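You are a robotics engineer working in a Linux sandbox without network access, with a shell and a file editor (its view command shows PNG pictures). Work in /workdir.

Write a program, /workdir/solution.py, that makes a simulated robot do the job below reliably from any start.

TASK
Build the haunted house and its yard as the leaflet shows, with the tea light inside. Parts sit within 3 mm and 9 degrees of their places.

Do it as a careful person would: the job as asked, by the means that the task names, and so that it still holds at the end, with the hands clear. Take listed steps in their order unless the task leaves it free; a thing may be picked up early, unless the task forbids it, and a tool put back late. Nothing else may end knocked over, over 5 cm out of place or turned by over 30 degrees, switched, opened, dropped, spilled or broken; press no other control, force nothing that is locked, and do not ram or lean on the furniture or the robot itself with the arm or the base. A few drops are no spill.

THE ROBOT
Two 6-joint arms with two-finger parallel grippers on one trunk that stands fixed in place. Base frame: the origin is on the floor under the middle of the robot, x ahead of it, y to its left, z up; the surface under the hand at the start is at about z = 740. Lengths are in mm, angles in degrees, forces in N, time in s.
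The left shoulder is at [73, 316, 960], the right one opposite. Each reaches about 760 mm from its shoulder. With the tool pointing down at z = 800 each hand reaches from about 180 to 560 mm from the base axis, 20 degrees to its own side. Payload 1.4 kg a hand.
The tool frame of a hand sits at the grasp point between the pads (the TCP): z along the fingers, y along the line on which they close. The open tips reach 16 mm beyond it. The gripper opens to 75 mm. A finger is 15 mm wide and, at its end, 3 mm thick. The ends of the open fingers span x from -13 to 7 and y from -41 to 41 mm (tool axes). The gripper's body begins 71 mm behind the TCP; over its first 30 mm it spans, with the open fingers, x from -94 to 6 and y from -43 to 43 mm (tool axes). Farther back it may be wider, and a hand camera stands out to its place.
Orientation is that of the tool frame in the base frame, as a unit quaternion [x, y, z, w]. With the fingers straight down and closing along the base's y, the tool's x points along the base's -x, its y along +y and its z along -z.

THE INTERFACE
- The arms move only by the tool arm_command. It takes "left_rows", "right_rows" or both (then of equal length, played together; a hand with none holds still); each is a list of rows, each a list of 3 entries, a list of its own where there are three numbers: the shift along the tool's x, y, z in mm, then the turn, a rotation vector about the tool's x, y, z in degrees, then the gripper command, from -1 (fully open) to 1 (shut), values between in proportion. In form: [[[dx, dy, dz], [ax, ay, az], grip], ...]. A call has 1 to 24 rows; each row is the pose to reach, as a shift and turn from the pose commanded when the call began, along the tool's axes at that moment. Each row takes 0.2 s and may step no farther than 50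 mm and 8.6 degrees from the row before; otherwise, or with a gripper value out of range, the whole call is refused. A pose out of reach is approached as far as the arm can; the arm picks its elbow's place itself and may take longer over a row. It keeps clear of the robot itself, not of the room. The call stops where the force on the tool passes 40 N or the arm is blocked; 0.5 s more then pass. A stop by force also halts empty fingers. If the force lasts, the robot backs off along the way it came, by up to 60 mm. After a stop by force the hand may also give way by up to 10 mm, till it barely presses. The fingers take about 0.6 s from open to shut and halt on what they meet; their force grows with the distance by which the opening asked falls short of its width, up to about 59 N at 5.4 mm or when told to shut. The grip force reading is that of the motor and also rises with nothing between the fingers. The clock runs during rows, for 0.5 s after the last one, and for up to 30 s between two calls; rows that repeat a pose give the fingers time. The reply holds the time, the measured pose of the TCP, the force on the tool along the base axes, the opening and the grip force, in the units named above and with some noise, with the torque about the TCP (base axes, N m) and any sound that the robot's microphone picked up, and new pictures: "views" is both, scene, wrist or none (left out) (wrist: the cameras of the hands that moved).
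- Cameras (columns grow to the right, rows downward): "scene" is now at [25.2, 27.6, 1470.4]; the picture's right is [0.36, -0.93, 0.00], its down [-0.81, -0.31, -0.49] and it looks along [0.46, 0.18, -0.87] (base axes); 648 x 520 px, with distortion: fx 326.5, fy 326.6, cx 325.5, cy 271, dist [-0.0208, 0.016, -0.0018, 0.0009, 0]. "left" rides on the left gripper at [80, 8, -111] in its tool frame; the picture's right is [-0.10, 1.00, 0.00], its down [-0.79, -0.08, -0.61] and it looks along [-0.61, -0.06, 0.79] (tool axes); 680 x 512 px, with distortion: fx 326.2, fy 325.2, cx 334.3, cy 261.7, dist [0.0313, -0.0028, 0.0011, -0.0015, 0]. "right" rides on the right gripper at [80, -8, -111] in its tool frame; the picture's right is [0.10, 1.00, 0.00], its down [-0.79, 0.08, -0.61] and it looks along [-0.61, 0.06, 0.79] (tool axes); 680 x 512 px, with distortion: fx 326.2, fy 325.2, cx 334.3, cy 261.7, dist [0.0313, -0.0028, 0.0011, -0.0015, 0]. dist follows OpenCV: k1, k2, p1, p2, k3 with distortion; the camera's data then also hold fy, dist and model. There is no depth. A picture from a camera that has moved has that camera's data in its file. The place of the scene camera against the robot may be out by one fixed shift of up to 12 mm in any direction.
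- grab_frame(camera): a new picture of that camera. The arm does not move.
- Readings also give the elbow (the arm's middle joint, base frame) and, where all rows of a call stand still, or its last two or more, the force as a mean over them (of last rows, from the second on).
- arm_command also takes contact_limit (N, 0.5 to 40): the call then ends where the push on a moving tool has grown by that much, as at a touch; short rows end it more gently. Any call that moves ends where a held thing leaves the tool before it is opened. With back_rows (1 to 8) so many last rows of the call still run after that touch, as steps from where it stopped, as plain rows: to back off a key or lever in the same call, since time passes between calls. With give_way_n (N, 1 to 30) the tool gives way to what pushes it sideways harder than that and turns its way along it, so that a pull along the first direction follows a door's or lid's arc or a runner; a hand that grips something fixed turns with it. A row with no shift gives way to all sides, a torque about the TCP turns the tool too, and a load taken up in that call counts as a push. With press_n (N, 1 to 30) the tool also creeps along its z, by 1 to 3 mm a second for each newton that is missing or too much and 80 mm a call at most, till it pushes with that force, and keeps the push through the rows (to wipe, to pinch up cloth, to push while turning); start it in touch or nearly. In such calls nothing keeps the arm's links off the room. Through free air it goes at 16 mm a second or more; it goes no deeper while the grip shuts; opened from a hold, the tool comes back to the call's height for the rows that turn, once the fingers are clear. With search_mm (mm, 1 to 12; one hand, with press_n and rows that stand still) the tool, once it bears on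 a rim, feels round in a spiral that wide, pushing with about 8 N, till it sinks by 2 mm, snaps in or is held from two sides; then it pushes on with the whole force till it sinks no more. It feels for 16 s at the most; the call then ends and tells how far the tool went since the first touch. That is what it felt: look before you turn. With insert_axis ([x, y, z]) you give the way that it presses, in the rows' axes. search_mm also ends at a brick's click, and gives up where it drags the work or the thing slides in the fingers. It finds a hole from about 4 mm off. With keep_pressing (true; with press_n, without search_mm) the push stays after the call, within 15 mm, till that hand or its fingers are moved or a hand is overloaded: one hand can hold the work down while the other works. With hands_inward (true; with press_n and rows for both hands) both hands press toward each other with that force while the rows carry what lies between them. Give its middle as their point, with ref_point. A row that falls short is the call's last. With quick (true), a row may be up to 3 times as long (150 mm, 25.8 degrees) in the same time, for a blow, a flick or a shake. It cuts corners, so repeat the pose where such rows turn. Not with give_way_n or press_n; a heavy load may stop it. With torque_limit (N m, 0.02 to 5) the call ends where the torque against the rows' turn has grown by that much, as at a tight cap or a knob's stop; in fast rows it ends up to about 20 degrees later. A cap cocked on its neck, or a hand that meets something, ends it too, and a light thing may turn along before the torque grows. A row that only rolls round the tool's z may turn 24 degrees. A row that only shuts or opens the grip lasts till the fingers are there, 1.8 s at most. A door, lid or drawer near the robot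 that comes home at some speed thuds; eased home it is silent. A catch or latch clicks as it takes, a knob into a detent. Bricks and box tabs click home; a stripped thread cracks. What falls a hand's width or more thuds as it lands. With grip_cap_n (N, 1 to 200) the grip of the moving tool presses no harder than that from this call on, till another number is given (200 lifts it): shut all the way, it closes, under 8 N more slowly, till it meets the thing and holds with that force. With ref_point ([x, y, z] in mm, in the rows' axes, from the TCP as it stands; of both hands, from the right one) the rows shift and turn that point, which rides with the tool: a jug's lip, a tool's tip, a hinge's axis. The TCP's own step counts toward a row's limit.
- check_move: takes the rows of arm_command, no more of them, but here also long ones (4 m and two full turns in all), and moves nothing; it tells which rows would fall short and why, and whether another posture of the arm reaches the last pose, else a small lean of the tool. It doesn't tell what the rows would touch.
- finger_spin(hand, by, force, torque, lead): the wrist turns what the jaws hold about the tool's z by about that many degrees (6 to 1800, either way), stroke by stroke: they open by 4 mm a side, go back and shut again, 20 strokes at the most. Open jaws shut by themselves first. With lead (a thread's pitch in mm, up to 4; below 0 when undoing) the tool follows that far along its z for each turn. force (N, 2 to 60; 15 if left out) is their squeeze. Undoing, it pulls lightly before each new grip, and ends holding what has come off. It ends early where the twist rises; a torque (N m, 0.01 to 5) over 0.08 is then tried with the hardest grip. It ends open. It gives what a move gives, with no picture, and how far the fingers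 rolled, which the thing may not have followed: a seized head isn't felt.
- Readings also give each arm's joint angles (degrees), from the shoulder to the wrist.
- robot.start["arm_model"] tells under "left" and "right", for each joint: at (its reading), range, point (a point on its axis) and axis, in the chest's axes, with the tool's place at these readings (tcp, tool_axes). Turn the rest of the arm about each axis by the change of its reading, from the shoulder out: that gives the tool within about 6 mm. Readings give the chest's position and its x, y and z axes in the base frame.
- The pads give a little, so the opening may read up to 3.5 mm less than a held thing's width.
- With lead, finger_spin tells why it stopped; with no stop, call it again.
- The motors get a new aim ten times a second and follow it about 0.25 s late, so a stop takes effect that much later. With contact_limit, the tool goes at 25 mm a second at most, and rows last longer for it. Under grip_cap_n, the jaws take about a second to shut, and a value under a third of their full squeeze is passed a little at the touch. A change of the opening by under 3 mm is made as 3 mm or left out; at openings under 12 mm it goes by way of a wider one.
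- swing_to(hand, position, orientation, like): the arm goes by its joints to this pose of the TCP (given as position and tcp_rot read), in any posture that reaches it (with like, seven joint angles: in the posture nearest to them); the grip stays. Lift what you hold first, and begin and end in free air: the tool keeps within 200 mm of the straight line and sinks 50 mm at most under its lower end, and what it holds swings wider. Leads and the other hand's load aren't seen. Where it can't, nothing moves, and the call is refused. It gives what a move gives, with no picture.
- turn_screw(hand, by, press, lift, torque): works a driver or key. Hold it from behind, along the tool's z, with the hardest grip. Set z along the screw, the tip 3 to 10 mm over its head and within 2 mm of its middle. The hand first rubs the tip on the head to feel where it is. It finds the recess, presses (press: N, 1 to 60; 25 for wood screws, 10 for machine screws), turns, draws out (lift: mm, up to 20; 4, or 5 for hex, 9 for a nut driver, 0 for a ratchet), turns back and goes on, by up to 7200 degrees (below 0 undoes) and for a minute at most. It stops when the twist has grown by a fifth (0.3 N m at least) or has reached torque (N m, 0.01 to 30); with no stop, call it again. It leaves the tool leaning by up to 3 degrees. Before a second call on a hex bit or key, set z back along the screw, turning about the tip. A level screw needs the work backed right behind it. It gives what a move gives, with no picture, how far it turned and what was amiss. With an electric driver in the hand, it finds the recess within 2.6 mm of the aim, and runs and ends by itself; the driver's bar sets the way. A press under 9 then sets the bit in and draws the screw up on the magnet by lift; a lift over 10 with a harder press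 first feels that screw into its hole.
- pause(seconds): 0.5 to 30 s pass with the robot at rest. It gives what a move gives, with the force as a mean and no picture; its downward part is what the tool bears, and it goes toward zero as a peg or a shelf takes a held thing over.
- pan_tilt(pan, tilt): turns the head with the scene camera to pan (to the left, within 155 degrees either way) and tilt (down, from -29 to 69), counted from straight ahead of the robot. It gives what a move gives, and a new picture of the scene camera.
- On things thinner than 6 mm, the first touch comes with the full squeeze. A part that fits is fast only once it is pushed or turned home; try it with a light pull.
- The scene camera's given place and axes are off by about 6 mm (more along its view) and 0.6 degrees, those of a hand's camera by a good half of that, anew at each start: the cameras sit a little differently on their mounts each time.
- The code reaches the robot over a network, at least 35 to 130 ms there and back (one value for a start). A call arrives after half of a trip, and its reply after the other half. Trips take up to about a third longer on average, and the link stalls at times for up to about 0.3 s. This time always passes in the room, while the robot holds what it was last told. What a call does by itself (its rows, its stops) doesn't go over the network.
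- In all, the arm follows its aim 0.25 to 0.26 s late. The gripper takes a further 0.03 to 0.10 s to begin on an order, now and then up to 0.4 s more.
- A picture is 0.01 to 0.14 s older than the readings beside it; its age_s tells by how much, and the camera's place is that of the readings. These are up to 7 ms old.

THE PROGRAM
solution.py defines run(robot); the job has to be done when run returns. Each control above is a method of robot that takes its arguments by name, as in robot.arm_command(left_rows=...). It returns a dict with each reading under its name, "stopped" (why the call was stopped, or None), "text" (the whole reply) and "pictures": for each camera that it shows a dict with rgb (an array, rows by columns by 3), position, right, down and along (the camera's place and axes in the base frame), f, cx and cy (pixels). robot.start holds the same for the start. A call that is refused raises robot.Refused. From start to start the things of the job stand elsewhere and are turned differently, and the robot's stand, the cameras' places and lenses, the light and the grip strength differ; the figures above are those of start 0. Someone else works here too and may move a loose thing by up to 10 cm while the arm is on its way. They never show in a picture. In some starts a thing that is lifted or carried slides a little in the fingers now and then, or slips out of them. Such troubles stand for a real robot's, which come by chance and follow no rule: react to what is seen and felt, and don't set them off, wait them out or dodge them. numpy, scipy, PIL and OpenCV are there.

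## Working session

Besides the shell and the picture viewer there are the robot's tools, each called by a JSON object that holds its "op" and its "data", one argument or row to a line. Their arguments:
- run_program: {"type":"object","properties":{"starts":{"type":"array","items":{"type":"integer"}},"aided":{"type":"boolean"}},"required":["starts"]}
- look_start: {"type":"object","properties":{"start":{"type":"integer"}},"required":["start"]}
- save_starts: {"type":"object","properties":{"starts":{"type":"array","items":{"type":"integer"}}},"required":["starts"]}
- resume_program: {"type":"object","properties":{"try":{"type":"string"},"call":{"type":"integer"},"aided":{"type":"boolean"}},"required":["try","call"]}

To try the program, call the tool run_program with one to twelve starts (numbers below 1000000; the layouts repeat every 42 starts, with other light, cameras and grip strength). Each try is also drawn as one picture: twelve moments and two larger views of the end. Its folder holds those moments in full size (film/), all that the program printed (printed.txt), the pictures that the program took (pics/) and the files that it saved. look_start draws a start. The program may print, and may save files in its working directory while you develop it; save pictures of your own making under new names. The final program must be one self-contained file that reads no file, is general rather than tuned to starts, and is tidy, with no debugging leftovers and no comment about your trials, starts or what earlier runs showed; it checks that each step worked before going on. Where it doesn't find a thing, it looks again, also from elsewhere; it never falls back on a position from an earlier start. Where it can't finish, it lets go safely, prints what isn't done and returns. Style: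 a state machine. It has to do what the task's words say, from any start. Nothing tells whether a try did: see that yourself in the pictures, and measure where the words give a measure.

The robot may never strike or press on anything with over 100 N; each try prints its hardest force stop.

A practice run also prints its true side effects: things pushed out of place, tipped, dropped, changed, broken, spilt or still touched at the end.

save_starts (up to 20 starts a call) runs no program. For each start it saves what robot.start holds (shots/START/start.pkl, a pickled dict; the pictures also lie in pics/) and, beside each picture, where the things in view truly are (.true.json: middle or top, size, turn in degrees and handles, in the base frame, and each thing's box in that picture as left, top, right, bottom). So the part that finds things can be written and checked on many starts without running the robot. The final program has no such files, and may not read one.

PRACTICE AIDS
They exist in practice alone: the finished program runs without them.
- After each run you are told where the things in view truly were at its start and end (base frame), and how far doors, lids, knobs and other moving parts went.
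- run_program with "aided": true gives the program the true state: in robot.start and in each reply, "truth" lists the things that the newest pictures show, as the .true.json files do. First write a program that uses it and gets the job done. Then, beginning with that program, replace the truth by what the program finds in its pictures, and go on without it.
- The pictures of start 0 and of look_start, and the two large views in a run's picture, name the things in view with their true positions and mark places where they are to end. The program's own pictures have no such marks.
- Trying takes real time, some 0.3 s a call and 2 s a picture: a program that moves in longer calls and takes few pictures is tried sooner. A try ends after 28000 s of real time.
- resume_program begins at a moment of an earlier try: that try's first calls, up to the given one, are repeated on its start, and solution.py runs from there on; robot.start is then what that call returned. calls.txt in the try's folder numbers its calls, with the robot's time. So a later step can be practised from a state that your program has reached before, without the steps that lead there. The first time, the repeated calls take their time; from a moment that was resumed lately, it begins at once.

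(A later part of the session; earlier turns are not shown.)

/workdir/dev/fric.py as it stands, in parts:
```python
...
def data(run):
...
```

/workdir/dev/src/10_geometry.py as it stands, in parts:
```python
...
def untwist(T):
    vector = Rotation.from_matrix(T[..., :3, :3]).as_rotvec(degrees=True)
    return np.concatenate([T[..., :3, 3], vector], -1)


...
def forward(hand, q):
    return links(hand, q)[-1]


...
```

```bash
cd /workdir/dev; cat > fric2.py <<'EOF'
from fric import *
np.set_printoptions(precision=2,suppress=True,linewidth=200,sign=' ')
run=sorted(glob.glob(f'/workdir/runs/{sys.argv[1]}'))[0]; a,b=int(sys.argv[2]),int(sys.argv[3])
for n,h,w,C,q0,q1 in data(run):
    if a<=n<=b: print(n,h[0],w[:16].ljust(16),'moved',(q1-q0).round(2),'lag',(C[-1]-q1).round(2),'q',q1.round(0) if 'q' in sys.argv else '')
EOF
python3 fric2.py 021_start8 64 112; python3 fric2.py 021_start16 1 200 q | awk '{s=$0; sub(/.*lag/,"",s); sub(/q.*/,"",s); gsub(/[][]/,"",s); n=split(s,v," "); for(i=1;i<=n;i++) if(v[i]>5||v[i]<-5){print; break}}'
```

```text
66 l slide<hover      moved [ 0.19  0.73  1.17 -1.97  0.11  0.54] lag [ 0.35  0.    0.7  -0.72  0.06  0.35] q 
67 l slide<settle     moved [ 0.16 -0.19  0.19 -0.03  0.05  0.15] lag [ 0.29 -0.64  0.51 -0.69 -0.11  0.14] q 
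68 l slide<settle     moved [-0.01 -0.05  0.15 -0.1  -0.16 -0.34] lag [ 0.3  -0.59  0.36 -0.59 -0.01 -0.05] q 
69 l slide<settle     moved [ 0.1  -0.01  0.07 -0.04  0.29  0.4 ] lag [ 0.1  -0.59  0.3  -0.55 -0.11  0.14] q 
70 l slide<land       moved [ 0.02  0.2   0.36 -0.45 -0.16 -0.2 ] lag [ 0.18  0.57  0.55 -1.22 -0.14 -0.25] q 
73 l slide<hover      moved [ 0.04  0.37 -1.11  0.85 -0.03  0.03] lag [ 0.2   0.4  -0.67  0.09 -0.14 -0.09] q 
74 l slide<settle     moved [ 0.03 -0.06 -0.1  -0.3  -0.01 -0.26] lag [ 0.16 -0.03 -0.57 -0.01 -0.1   0.07] q 
75 l slide<settle     moved [-0.07  0.11 -0.17  0.38 -0.1   0.14] lag [ 0.22  0.18 -0.39  0.01  0.01  0.38] q 
76 l slide<settle     moved [ 0.03  0.   -0.31 -0.4   0.15  0.2 ] lag [ 0.21 -0.42 -0.08  0.01 -0.01  0.18] q 
77 l slide<land       moved [ 0.01  0.21  0.55 -0.58  0.04 -0.25] lag [ 0.19  0.65  0.43 -0.52 -0.22 -0.17] q 
80 l slide<hover      moved [ 0.05 -0.34  0.15  0.98 -0.12  0.09] lag [ 0.16 -0.76  0.41 -0.31 -0.1   0.38] q 
81 l slide<settle     moved [ 0.04 -0.25  0.27 -0.53  0.06  0.2 ] lag [ 0.11 -0.51  0.14 -0.18 -0.06  0.18] q 
82 l slide<land       moved [ 0.01  0.05  0.65 -0.46 -0.11 -0.24] lag [ 0.07  0.79  0.11 -0.84 -0.03 -0.18] q 
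85 l slide<hover      moved [-0.2   0.33 -1.01  1.08 -0.02 -0.01] lag [ 0.14  0.36 -0.71 -0.02  0.09  0.29] q 
86 l slide<settle     moved [-0.11 -0.06 -0.04 -0.52  0.11  0.41] lag [ 0.05 -0.29 -0.67  0.1   0.02 -0.06] q 
87 l slide<land       moved [ 0.1   0.27  0.08 -0.53  0.02 -0.47] lag [-0.02  0.65  0.31 -0.49 -0.13 -0.17] q 
90 l slide<draw_out   moved [ 0.01 -0.83 -1.03  2.11  0.03 -0.03] lag [-0.01 -0.51 -0.43  0.25 -0.03  0.02] q 
91 l slide<back_out   moved [-0.02 -0.19 -0.09  0.41 -0.12  0.45] lag [-0.01 -0.71  0.47 -0.12 -0.07  0.04] q 
94 l slide<hover      moved [ 0.15  0.41  1.76 -2.28  0.25 -0.46] lag [-0.31  0.24 -0.15  0.12 -0.09 -0.1 ] q 
95 l slide<settle     moved [-0.09 -0.13 -0.53  0.71 -0.12  0.28] lag [ 0.03 -0.46 -0.05 -0.22 -0.15  0.23] q 
96 l slide<land       moved [-0.02  0.29  0.61 -0.74 -0.07 -0.26] lag [-0.07  0.59  0.39 -1.   -0.05 -0.04] q 
99 l slide<hover      moved [-0.15  0.66 -1.82  1.39  0.05  0.28] lag [ 0.06  0.    0.08 -0.34 -0.11 -0.01] q 
100 l slide<settle     moved [ 0.23 -0.33  0.5  -0.54 -0.02 -0.3 ] lag [-0.22 -0.51  0.03 -0.2  -0.15 -0.21] q 
101 l slide<settle     moved [-0.04 -0.08 -0.29  0.09 -0.01  0.23] lag [ 0.09 -0.43 -0.13 -0.11 -0.11  0.16] q 
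102 l slide<land       moved [-0.21  0.48  0.15 -0.57 -0.08 -0.32] lag [ 0.13  0.43  0.78 -0.84 -0.02 -0.12] q 
105 l slide<hover      moved [ 0.05 -0.78  1.15 -0.07  0.08  0.47] lag [ 0.01 -0.56 -0.15  0.37 -0.02  0.02] q 
106 l slide<settle     moved [-0.03 -0.05 -0.67  0.52 -0.11 -0.46] lag [ 0.2  -0.5   0.08 -0.15  0.   -0.12] q 
107 l slide<land       moved [ 0.08  0.32  0.65 -0.89  0.    0.19] lag [ 0.11  0.52  0.48 -0.78  0.13  0.29] q 
110 l follow<hook      moved [  5.08   5.46 -11.5   10.08  12.42   2.46] lag [ 0.11  1.14 -0.03  1.25  1.61 -0.03] q 
111 l follow<press_hom moved [ 1.53  2.03 -3.18  2.19  2.96  0.75] lag [ 0.23  1.41 -0.54  1.22  0.66  0.29] q 
55 r travel<post_watc moved [ 68.32  16.61  -2.69 -71.02  42.95 -27.07] lag [  4.26  24.83   6.08   4.21   2.64   3.91] q [ 60.  12.  97.  -9. 133. -35.]
56 r travel<post_watc moved [ 0.09 -0.    0.17 -0.06 -0.07  0.42] lag [-1.23 10.9  20.14  0.43 -9.4  81.9 ] q [ 60.  12.  97.  -9. 133. -35.]
```

```bash
cd /workdir/dev; cat > fric3.py <<'EOF'
from fric import *
np.set_printoptions(precision=2,suppress=True,linewidth=200,sign=' ',floatmode='fixed')
run=sorted(glob.glob(f'/workdir/runs/{sys.argv[1]}'))[0]; a,b=int(sys.argv[2]),int(sys.argv[3])
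calls={c[0]:c for c in pickle.load(open(run+'/calls.pkl','rb'))}
for n,h,w,C,q0,q1 in data(run):
    if a<=n<=b:
        r=calls[n][3]; T=forward(h,q1+np.vstack([np.zeros(6),0.01*np.eye(6)]))
        d=untwist(inv(T[0])@T[1:]); R=T[0][:3,:3]
        tau=((d[:,:3]@R.T)@r[h+'_contact_force']+np.radians(d[:,3:]@R.T)@np.array(r[h+'_moment'])*1000)/math.radians(0.01)
        j=np.delete(r[h+'_joint angles'],2)
        print(n,w[6:12],'lag',(C[-1]-q1),'force',-tau/STIFFNESS,'joint-ik',j-q1)
print(r)
EOF
python3 fric3.py 021_start8 66 102
```

```text
66 hover lag [ 0.35  0.00  0.70 -0.72  0.06  0.35] force [ 0.17  0.24  0.14 -0.05 -0.19 -0.00] joint-ik [ 0.00 -0.07  0.23 -0.16 -0.02 -0.03]
67 settle lag [ 0.29 -0.64  0.51 -0.69 -0.11  0.14] force [ 0.26 -0.11  0.04  0.64 -1.15  0.14] joint-ik [ 0.05  0.02 -0.06  0.07 -0.06  0.02]
68 settle lag [ 0.30 -0.59  0.36 -0.59 -0.01 -0.05] force [ 0.23 -0.18  0.23  2.05 -1.00 -0.12] joint-ik [-0.04  0.07 -0.11  0.07 -0.10 -0.04]
69 settle lag [ 0.10 -0.59  0.30 -0.55 -0.11  0.14] force [ 0.05 -0.28  0.23  2.58 -0.47  0.33] joint-ik [-0.05 -0.03  0.03 -0.09 -0.10 -0.05]
70 land lag [ 0.18  0.57  0.55 -1.22 -0.14 -0.25] force [ 0.18  0.23 -0.41 -3.66 -0.14  0.07] joint-ik [ 0.04 -0.02 -0.03  0.06  0.06  0.06]
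73 hover lag [ 0.20  0.40 -0.67  0.09 -0.14 -0.09] force [ 0.10 -0.70 -1.02 -4.30 -0.49  0.58] joint-ik [ 0.00 -0.09  0.08  0.01 -0.01  0.03]
74 settle lag [ 0.16 -0.03 -0.57 -0.01 -0.10  0.07] force [-0.16 -0.25 -0.53 -2.70  0.31 -0.01] joint-ik [-0.03 -0.03  0.08  0.01 -0.00  0.09]
75 settle lag [ 0.22  0.18 -0.39  0.01  0.01  0.38] force [-0.70 -0.77 -1.70 -8.48  1.59  0.54] joint-ik [ 0.04 -0.04 -0.04  0.13  0.00 -0.05]
76 settle lag [ 0.21 -0.42 -0.08  0.01 -0.01  0.18] force [ 0.07  0.17  0.69  3.89 -0.45 -0.44] joint-ik [ 0.01 -0.15  0.17 -0.07  0.05  0.05]
77 land lag [ 0.19  0.65  0.43 -0.52 -0.22 -0.17] force [-0.30  0.98  0.85  2.24  1.07 -0.88] joint-ik [ 0.00 -0.15  0.22 -0.18 -0.08 -0.01]
80 hover lag [ 0.16 -0.76  0.41 -0.31 -0.10  0.38] force [-0.12  0.23  0.86  4.99  0.29 -0.27] joint-ik [ 0.05 -0.11  0.07 -0.06  0.13  0.10]
81 settle lag [ 0.11 -0.51  0.14 -0.18 -0.06  0.18] force [ 0.33  0.47  1.00  4.96 -0.79 -0.09] joint-ik [ 0.02 -0.06  0.10 -0.04 -0.03 -0.00]
82 land lag [ 0.07  0.79  0.11 -0.84 -0.03 -0.18] force [ 0.01  0.53  0.04 -1.72  0.13 -0.01] joint-ik [ 0.01 -0.01 -0.04  0.12  0.08  0.04]
85 hover lag [ 0.14  0.36 -0.71 -0.02  0.09  0.29] force [-0.27 -0.04  0.06  0.44  0.85 -0.39] joint-ik [ 0.01 -0.04  0.17 -0.06  0.10  0.05]
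86 settle lag [ 0.05 -0.29 -0.67  0.10  0.02 -0.06] force [-0.56 -1.56 -2.34 -9.99  0.63  0.53] joint-ik [ 0.03 -0.08  0.01 -0.04 -0.01 -0.06]
87 land lag [-0.02  0.65  0.31 -0.49 -0.13 -0.17] force [ 0.06  1.24  1.00  2.29  0.53 -0.33] joint-ik [ 0.03 -0.15  0.23 -0.12 -0.02  0.01]
90 draw_o lag [-0.01 -0.51 -0.43  0.25 -0.03  0.02] force [-0.24 -0.42 -0.24 -0.08  0.60  0.14] joint-ik [ 0.02 -0.03  0.06 -0.12  0.04  0.04]
91 back_o lag [-0.01 -0.71  0.47 -0.12 -0.07  0.04] force [-0.00  0.06  0.48  3.03 -0.31  0.17] joint-ik [-0.05 -0.14  0.15 -0.14 -0.04 -0.01]
94 hover lag [-0.31  0.24 -0.15  0.12 -0.09 -0.10] force [ -0.41  -0.72  -2.04 -10.78   1.68   0.51] joint-ik [ 0.00 -0.05 -0.01  0.04  0.02 -0.05]
95 settle lag [ 0.03 -0.46 -0.05 -0.22 -0.15  0.23] force [ 0.21 -0.25  0.21  2.14 -0.89 -0.18] joint-ik [-0.01 -0.01  0.12 -0.07 -0.06 -0.02]
96 land lag [-0.07  0.59  0.39 -1.00 -0.05 -0.04] force [ 0.26  1.08  1.42  5.41 -0.14 -0.54] joint-ik [ 0.01 -0.00  0.00  0.07  0.00 -0.06]
99 hover lag [ 0.06  0.00  0.08 -0.34 -0.11 -0.01] force [-0.54 -0.88 -1.81 -8.92  1.38  0.80] joint-ik [-0.04 -0.16  0.22 -0.22 -0.05 -0.04]
100 settle lag [-0.22 -0.51  0.03 -0.20 -0.15 -0.21] force [-0.47 -0.76 -1.61 -7.96  1.49  0.45] joint-ik [ 0.03 -0.03  0.02 -0.08 -0.03 -0.03]
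101 settle lag [ 0.09 -0.43 -0.13 -0.11 -0.11  0.16] force [ 0.06 -0.64 -0.76 -2.83 -0.48  0.49] joint-ik [-0.03 -0.06  0.11  0.03 -0.02  0.04]
102 land lag [ 0.13  0.43  0.78 -0.84 -0.02 -0.12] force [ 0.58  0.98  1.79  8.44 -1.73 -0.72] joint-ik [-0.02 -0.04  0.16 -0.10 -0.04  0.06]
{'stopped': None, 't': 167.1, 'left_position': [518.4, 98.6, 817.9], 'left_tcp_rot': [0.006, 0.982, -0.154, 0.109], 'left_contact_force': [7.5, -1.7, 0.7], 'left_moment': [0.1, 0.02, 0.08], 'left_grip_width': 3.0, 'left_gripper_force': 58.0, 'left_joint angles': [17.8, 51.2, 0.0, 69.5, 41.7, 77.0, 19.2], 'left_elbow': [275.0, 230.9, 1125.9], 'right_position': [510.0, -32.4, 832.6], 'right_tcp_rot': [0.783, -0.124, 0.033, -0.609], 'right_contact_force': [-0.7, -0.1, 0.4], 'right_moment': [-0.01, 0.05, 0.01], 'right_grip_width': 47.1, 'right_gripper_force': 0.0, 'right_joint angles': [17.9, 47.2, 0.0, 119.7, -49.1, 33.2, -108.0], 'right_elbow': [263.0, -234.0, 1139.0], "left joints allow a turn about the tool's z of": [140.0, -100.0], 'chest position': [0.1, 0.0, 960.2], 'chest axes': [[1.0, 0.0, 0.0], [0.0, 1.0, 0.0], [0.0, 0.0, 1.0]], 'head pan, tilt': [-0.6, 60.2]}
```

```bash
cd /workdir; ls; ls dev dev/src; wc -l dev/src/*.py; cat solution.py
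```

```text
dev
pics
runs
shots
solution.py
start0
tmp
dev:
__pycache__
arm0.py
basefit.py
basegeo.npy
build.sh
calfit.py
core.py
ed.py
exp.py
exp_hook.py
exptab.py
f1.py
f2.py
fake.py
fing.py
fing2.py
fing3.py
flat.py
flat2.py
flat3.py
flat4.py
fric.py
fric2.py
fric3.py
gl.py
harness.py
hooks.py
hov.py
kin.py
kinfit.py
lay
lay.py
lg
load.py
m1.py
m10.py
m11.py
m12.py
m13.py
m14.py
m2.py
m20.py
m21.py
m22.py
m3.py
m4.py
m5.py
m6.py
m7.py
m8.py
m9.py
mont.py
mount_left.npy
mount_right.npy
o1.py
plan.py
pre.pkl
reach.py
reach2.py
reach3.py
runs.py
shapes.py
show.py
smoke.py
src
src_bak_020
steps.py
t_cal.py
t_scene.py
vis0.py
why.py

dev/src:
10_geometry.py
20_models.py
25_bodies.py
28_kit.py
30_belief.py
35_room.py
40_vision.py
45_eyes.py
50_moving.py
60_planning.py
65_finding.py
70_skills.py
80_job.py
   167 dev/src/10_geometry.py
   175 dev/src/20_models.py
    94 dev/src/25_bodies.py
   134 dev/src/28_kit.py
   159 dev/src/30_belief.py
   192 dev/src/35_room.py
   202 dev/src/40_vision.py
   133 dev/src/45_eyes.py
   128 dev/src/50_moving.py
   320 dev/src/60_planning.py
   191 dev/src/65_finding.py
   338 dev/src/70_skills.py
   190 dev/src/80_job.py
  2423 total
import sys; sys.path.insert(0,'/workdir/dev')
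from harness import *
def run(robot):
    def prepare(J):
        J.todo=J.todo[:3]
    drive(robot, prepare, 230)
```

```bash
cd /workdir/dev; cat src/00* src/10_geometry.py src/28_kit.py 2>/dev/null
```

```text
import copy
import itertools
import math
from collections import Counter
from contextlib import suppress
from dataclasses import dataclass, replace
from enum import Enum, auto
from functools import cached_property, lru_cache

import cv2
import numpy as np
from scipy.sparse.csgraph import dijkstra
from scipy.spatial import ConvexHull
from scipy.spatial.transform import Rotation

# --------------------------------------------------------------------------
# Poses (4 x 4 matrices; mm and degrees)
# --------------------------------------------------------------------------


def turn(axis, degrees):
    """Turn about a coordinate axis; an array of angles gives an array of poses."""
    angle = np.radians(degrees)
    i, j = (axis + 1) % 3, (axis + 2) % 3
    T = np.zeros(np.shape(angle) + (4, 4))
    T[..., axis, axis] = T[..., 3, 3] = 1
    T[..., i, i] = T[..., j, j] = np.cos(angle)
    T[..., j, i] = np.sin(angle)
    T[..., i, j] = -T[..., j, i]
    return T


def shift(x=0.0, y=0.0, z=0.0):
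    T = np.eye(4)
    T[:3, 3] = x, y, z
    return T


def twist(v):
    """Pose from a shift and a rotation vector (six numbers, or rows of six)."""
    v = np.asarray(v, float)
    T = np.zeros(v.shape[:-1] + (4, 4))
    if v.ndim == 1:
        T[:3, :3] = cv2.Rodrigues(np.radians(v[3:]))[0]
    else:
        T[:, :3, :3] = Rotation.from_rotvec(v[:, 3:], degrees=True).as_matrix()
    T[..., :3, 3] = v[..., :3]
    T[..., 3, 3] = 1
    return T


def untwist(T):
    vector = Rotation.from_matrix(T[..., :3, :3]).as_rotvec(degrees=True)
    return np.concatenate([T[..., :3, 3], vector], -1)


inv = np.linalg.inv


def apply(T, points):
    """Points (n, 3) moved by a pose, or by each of an array of poses."""
    return np.asarray(points, float) @ np.swapaxes(T[..., :3, :3], -1, -2) + T[..., None, :3, 3]


def norm(v):
    return np.linalg.norm(v, axis=-1)


def unit(v):
    return v / np.maximum(norm(v), 1e-9)[..., None]


def gap(A, B):
    """Distance and angle between two poses."""
    d = untwist(inv(A) @ B)
    return norm(d[..., :3]), norm(d[..., 3:])


def heading(T):
    return math.degrees(math.atan2(T[1, 0], T[0, 0]))


def flat(x, y, z, yaw):
    return shift(x, y, z) @ turn(2, yaw)


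# --------------------------------------------------------------------------
# The robot
# --------------------------------------------------------------------------

SIDE = {"left": 1.0, "right": -1.0}
OTHER = {"left": "right", "right": "left"}
SHOULDER = np.array([60.0, 300.0, 960.0])
SHOULDER_OUT, UPPER_ARM, FOREARM, ELBOW_OUT, WRIST = 20.0, 264.0, 245.0, 60.0, 73.7
HAND = np.array([44.1, 0.0, 166.5])
JOINT_RANGE = np.array([[-148, 173], [-88, 118], [2, 175], [-88, 88], [2, 178], [-118, 118.0]])
FULL_OPENING = 75.0
DOWN = turn(1, 180)


def links(hand, q):
    """Frames of the six joints and of the tool, for one posture or rows of them."""
    s, q = SIDE[hand], np.asarray(q, float)
    steps = (shift(*SHOULDER * (1, s, 1)) @ turn(2, -s * q[..., 0]),
             shift(x=SHOULDER_OUT) @ turn(1, q[..., 1]),
             shift(z=UPPER_ARM) @ turn(1, q[..., 2]),
             shift(-ELBOW_OUT, 0, FOREARM) @ turn(1, q[..., 3]),
             shift(z=WRIST) @ turn(0, s * (90 - q[..., 4])),
             turn(2, -s * q[..., 5]),
             shift(*HAND))
    frames = [steps[0]]
    for step in steps[1:]:
        frames.append(frames[-1] @ step)
    return frames


def forward(hand, q):
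    return links(hand, q)[-1]


def backward(hand, T):
    """Joint angles for a tool pose or an array of them; NaN where it is too far."""
    s = SIDE[hand]
    wrist = T[..., :3, 3] - T[..., :3, 0] * HAND[0] - T[..., :3, 2] * HAND[2] - SHOULDER * (1, s, 1)
    azimuth = np.arctan2(wrist[..., 1], wrist[..., 0])
    cos, sin = np.cos(azimuth), np.sin(azimuth)
    sideways = cos[..., None] * T[..., 1, :3] - sin[..., None] * T[..., 0, :3]
    pitch = np.arctan2(cos * T[..., 0, 2] + sin * T[..., 1, 2], T[..., 2, 2]) % (2 * math.pi)
    lean, roll = np.arcsin(np.clip(-sideways[..., 2], -1, 1)), np.arctan2(sideways[..., 0], sideways[..., 1])
    out = np.hypot(wrist[..., 0], wrist[..., 1]) - SHOULDER_OUT - WRIST * np.sin(pitch)
    up = wrist[..., 2] - WRIST * np.cos(pitch)
    fore = math.hypot(FOREARM, ELBOW_OUT)
    cosine = (out**2 + up**2 - UPPER_ARM**2 - fore**2) / (2 * UPPER_ARM * fore)
    bend = np.arccos(np.where(abs(cosine) <= 1, cosine, np.nan))
    shoulder = np.arctan2(out, up) - np.arctan2(fore * np.sin(bend), UPPER_ARM + fore * cosine)
    elbow = bend + math.atan2(ELBOW_OUT, FOREARM)
    return np.degrees(np.stack([-s * azimuth, shoulder, elbow, pitch - shoulder - elbow, math.pi / 2 - s * lean, -s * roll], -1))


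def drawn_in(hand, T, distance):
    """A tool pose, shifted toward the shoulder."""
    return shift(*distance * unit(SHOULDER * (1, SIDE[hand], 1) - apply(T, [-HAND])[0])) @ T


def posture_of(hand, T):
    """Joint angles for a pose that the arm has taken, even at its very limit."""
    return next(q for q in (backward(hand, drawn_in(hand, T, short)) for short in range(0, 200, 2)) if not np.isnan(q).any())


def slack(q):
    """Degrees left to the nearest joint stop, or half the millimetres to a stretched arm; negative out of reach."""
    room = np.minimum(q - JOINT_RANGE[:, 0], JOINT_RANGE[:, 1] - q).min(-1)
    bend = q[..., 2] - math.degrees(math.atan2(ELBOW_OUT, FOREARM))
    return np.nan_to_num(np.minimum(room, (0.0196 * bend * abs(bend) - 1) / 2), nan=-90.0)


def hand_weight_torques(hand, q):
    """About the four joints that the hand's weight bends."""
    frames = links(hand, q)
    middle = apply(frames[-1], [(-35, 0, -110)])[..., 0, :]
    axes = [frames[j][..., :3, 1] for j in (1, 2, 3)] + [-SIDE[hand] * frames[4][..., :3, 0]]
    return np.stack([(axis * np.cross(middle - frames[j + 1][..., :3, 3], (0, 0, -0.012))).sum(-1)
                     for j, axis in enumerate(axes)], -1)


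def camera_mount(hand):
    return shift(80.4, 7.9 * SIDE[hand], -111.3) @ turn(2, 90 + 5.6 * SIDE[hand]) @ turn(0, -37.76)
# --------------------------------------------------------------------------
# The leaflet, and how each piece can be held
# --------------------------------------------------------------------------

TOP, RACK_DEPTH, RECESS_DEPTH = TABLE_Z + BOARD, 8.0, 8.0


@dataclass(eq=False)
class Spot:
    """Somewhere for a piece to sit."""
    board: str
    place: np.ndarray  # in the board's frame
    joint: str = "slot"  # or "lap", "pegs", "recess", "flat"
    stroke: float = TAB  # from where the piece first meets its mates to its place
    mates: tuple = ()


def rack_slots(rack, places):
    return {name: Spot(rack, flat(x, y, -RACK_DEPTH, yaw), "slot", RACK_DEPTH) for name, (x, y, yaw) in places.items()}


STOCK = rack_slots("left rack", {
    "door gable": (-68, 105, 0), "window gable": (68, 105, 0), "forked tree": (-60, 20, 0), "tall tree": (60, 20, 0),
    "left wall": (-68, -55, 0), "right wall": (68, -55, 0), "ridge": (-54.3, -120, 180), "bat": (80, -120, 0),
}) | rack_slots("right rack", {
    "left gravestone": (-105, 30, 0), "ghost": (-35, 30, 0), "right gravestone": (30, 30, 0), "pumpkin": (98, 30, 0),
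    "left fence": (-60, 100, 0), "right fence": (60, 100, 0)})

RACKS, WALLS, GABLES = ("left rack", "right rack"), ("left wall", "right wall"), ("window gable", "door gable")
BOARDS, LYING = ("base",) + RACKS, Spot(None, np.eye(4), "flat", 0)
ROOFS = ("left roof board", "right roof board")
LOOSE = ROOFS + ("tea light",)
ON_SLOPE = turn(1, ROOF_SLOPE) @ shift(x=40.3)
LEAFLET = {  # in the order of its steps
    "tea light": Spot("base", flat(*HOUSE, -RECESS_DEPTH, 0), "recess", RECESS_DEPTH),
    "left wall": Spot("base", flat(-77, 42, -TAB, 90)),
    "right wall": Spot("base", flat(7, 42, -TAB, 90)),
    "window gable": Spot("base", flat(-35, 84, -TAB, 0), "lap", 70, WALLS),
    "door gable": Spot("base", flat(-35, 0, -TAB, 0), "lap", 70, WALLS),
    "ridge": Spot("base", flat(-35, 32, 92.2, -90), "lap", 22.8, GABLES),
    "left roof board": Spot("base", flat(*HOUSE, 118, 180) @ ON_SLOPE, "pegs", 6.5, GABLES),
    "right roof board": Spot("base", flat(*HOUSE, 118, 0) @ ON_SLOPE, "pegs", 6.5, GABLES),
    "bat": Spot("base", flat(-35, -20, 107.6, 0), "lap", 23.6, ("ridge",)),
    "forked tree": Spot("base", flat(74, 55, -TAB, 0)),
    "tall tree": Spot("base", flat(74, 55, 0, 90), "lap", 57.3, ("forked tree",)),
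    "pumpkin": Spot("base", flat(22, -58, -TAB, 0)),
    "ghost": Spot("base", flat(-85, -52, -TAB, 0)),
    "left gravestone": Spot("base", flat(48, -18, -TAB, 0)),
    "right gravestone": Spot("base", flat(92, -18, -TAB, 0)),
    "left fence": Spot("base", flat(-70, -96, -TAB, 0)),
    "right fence": Spot("base", flat(70, -96, -TAB, 0)),
}


def poses_at(spot, name):
    """The poses, in the board's frame, in which a piece sits rightly at a spot."""
    if kind_of(name) == "tea light":
        yaws = range(0, 360, 45)
    else:
        yaws = (0,) if spot is LEAFLET[name] and kind_of(name) in ("ridge", "roof board") else (0, 180)
    return [spot.place @ turn(2, yaw) for yaw in yaws]


def half_foot(name):
    """Half the length of the part of a plate that stands in a slot."""
    outline = SHAPES[kind_of(name)][0].outline
    return outline[outline[:, 1] < 3, 0].max()


FINGERTIP, PAD = 15.5, 5.0  # beyond the tool's point
PAD_PLACES = {  # where the middle of the pads may lie on each plate, the best first
    "wall": [(0, 56)], "door gable": [(0, 95), (0, 75)], "window gable": [(0, 102), (0, 66)],
    "ridge": [(-10, 24), (10, 24)], "bat": [(-14, 26), (14, 26)], "forked tree": [(0, 48), (0, 56), (0, 36)],
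    "tall tree": [(0, 88), (0, 98)], "fence": [(0, 29)], "ghost": [(0, 46), (0, 55), (0, 34)],
    "pumpkin": [(0, 30), (0, 35)], "gravestone": [(0, 31), (0, 38)],
}
EDGE_PLACES = {  # x, z, width
    "gravestone": (0, 27, 27.0), "forked tree": (0, 40, 18.8), "tall tree": (0, 55, 19.0), "ghost": (0, 23, 34.8),
    "ridge": (-35, 59.8, 24.0), "pumpkin": (0, 25, 50.0)}


@dataclass
class Grasp:
    pose: np.ndarray  # of the tool, in the piece's frame
    width: float
    cost: float


def face_grasps(pads):
    return [Grasp(shift(x, 0, z) @ turn(1, tilt) @ turn(2, flip) @ DOWN @ shift(z=-PAD), THICK, (tilt / 45)**2 + 0.2 * rank)
            for rank, (x, z) in enumerate(pads) for tilt in range(-70, 71, 10) for flip in (0, 180)]


def edge_grasps(kind, x, z, width):
    """Grasps of a narrow plate by its two edges, which let the hand lean out of the plate's plane."""
    grasps = [Grasp(flat(x, 0, z, 90) @ turn(1, tilt) @ turn(2, flip) @ DOWN @ shift(z=-PAD), width, 6 + (tilt / 60)**2)
              for tilt in range(-60, 61, 15) for flip in (0, 180)]
    prism = SHAPES[kind][0]
    return [grasp for grasp in grasps
            if prism.distance(apply(inv(prism.frame) @ grasp.pose, hand_skin("left", width + 9))).min() > 2]


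def side_grasps(x, y, lowest, sides, tilts):
    """Grasps of an upright block by its sides (closing direction: width), with the fingers above a level."""
    grasps = []
    for (yaw, width), tilt, flip in itertools.product(sides.items(), tilts, (0, 180)):
        pose = turn(1, tilt) @ turn(2, flip) @ DOWN @ shift(z=3 - FINGERTIP)
        depth = apply(pose, np.concatenate(FINGER_CUTS))[:, 2].min()
        if depth > -7:
            grasps.append(Grasp(flat(x, y, lowest - depth, yaw) @ pose, width, (tilt / 35)**2))
    return grasps


GRASPS = {kind: face_grasps(pads) for kind, pads in PAD_PLACES.items()}
for kind, place in EDGE_PLACES.items():
    GRASPS[kind] += edge_grasps(kind, *place)
GRASPS["roof board"] = side_grasps(1, 0, THICK + 1.5, {0: 24, 90: 26}, range(-40, 41, 10))
GRASPS["tea light"] = side_grasps(0, 0, RECESS_DEPTH + 0.5, {0: 38, 30: 38, 60: 38, 90: 38, 120: 38, 150: 38}, (-30, -15, 0, 15, 30))
GRASPS["base"] = (side_grasps(-84.2, 42, -6.5, {90: 59.6}, range(-30, 31, 10))
                  + side_grasps(-35, 85.7, -6.5, {0: 48.6}, range(-30, 31, 10)))


def hooking(joint, side):
    """How a piece is led into a tight joint: it leans, so that one edge dips in, and is drawn against the far wall.

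    Gives that edge in the piece's frame, the way to draw it along y, and the lean.
    """
    edge, draw, lean = {"slot": (2.0, 1, 16.0), "recess": (19.0, 1, 9.0), "pegs": (44.0, -1, 12.0)}[joint]
    return np.array([0, edge * side, 0]), draw * side, -lean * side


def leaning(edge, lean, offset):
    """A piece's pose, relative to its upright pose at the joint's mouth, when it leans about an edge."""
    return shift(*(edge + offset)) @ turn(0, lean) @ shift(*-edge)
```

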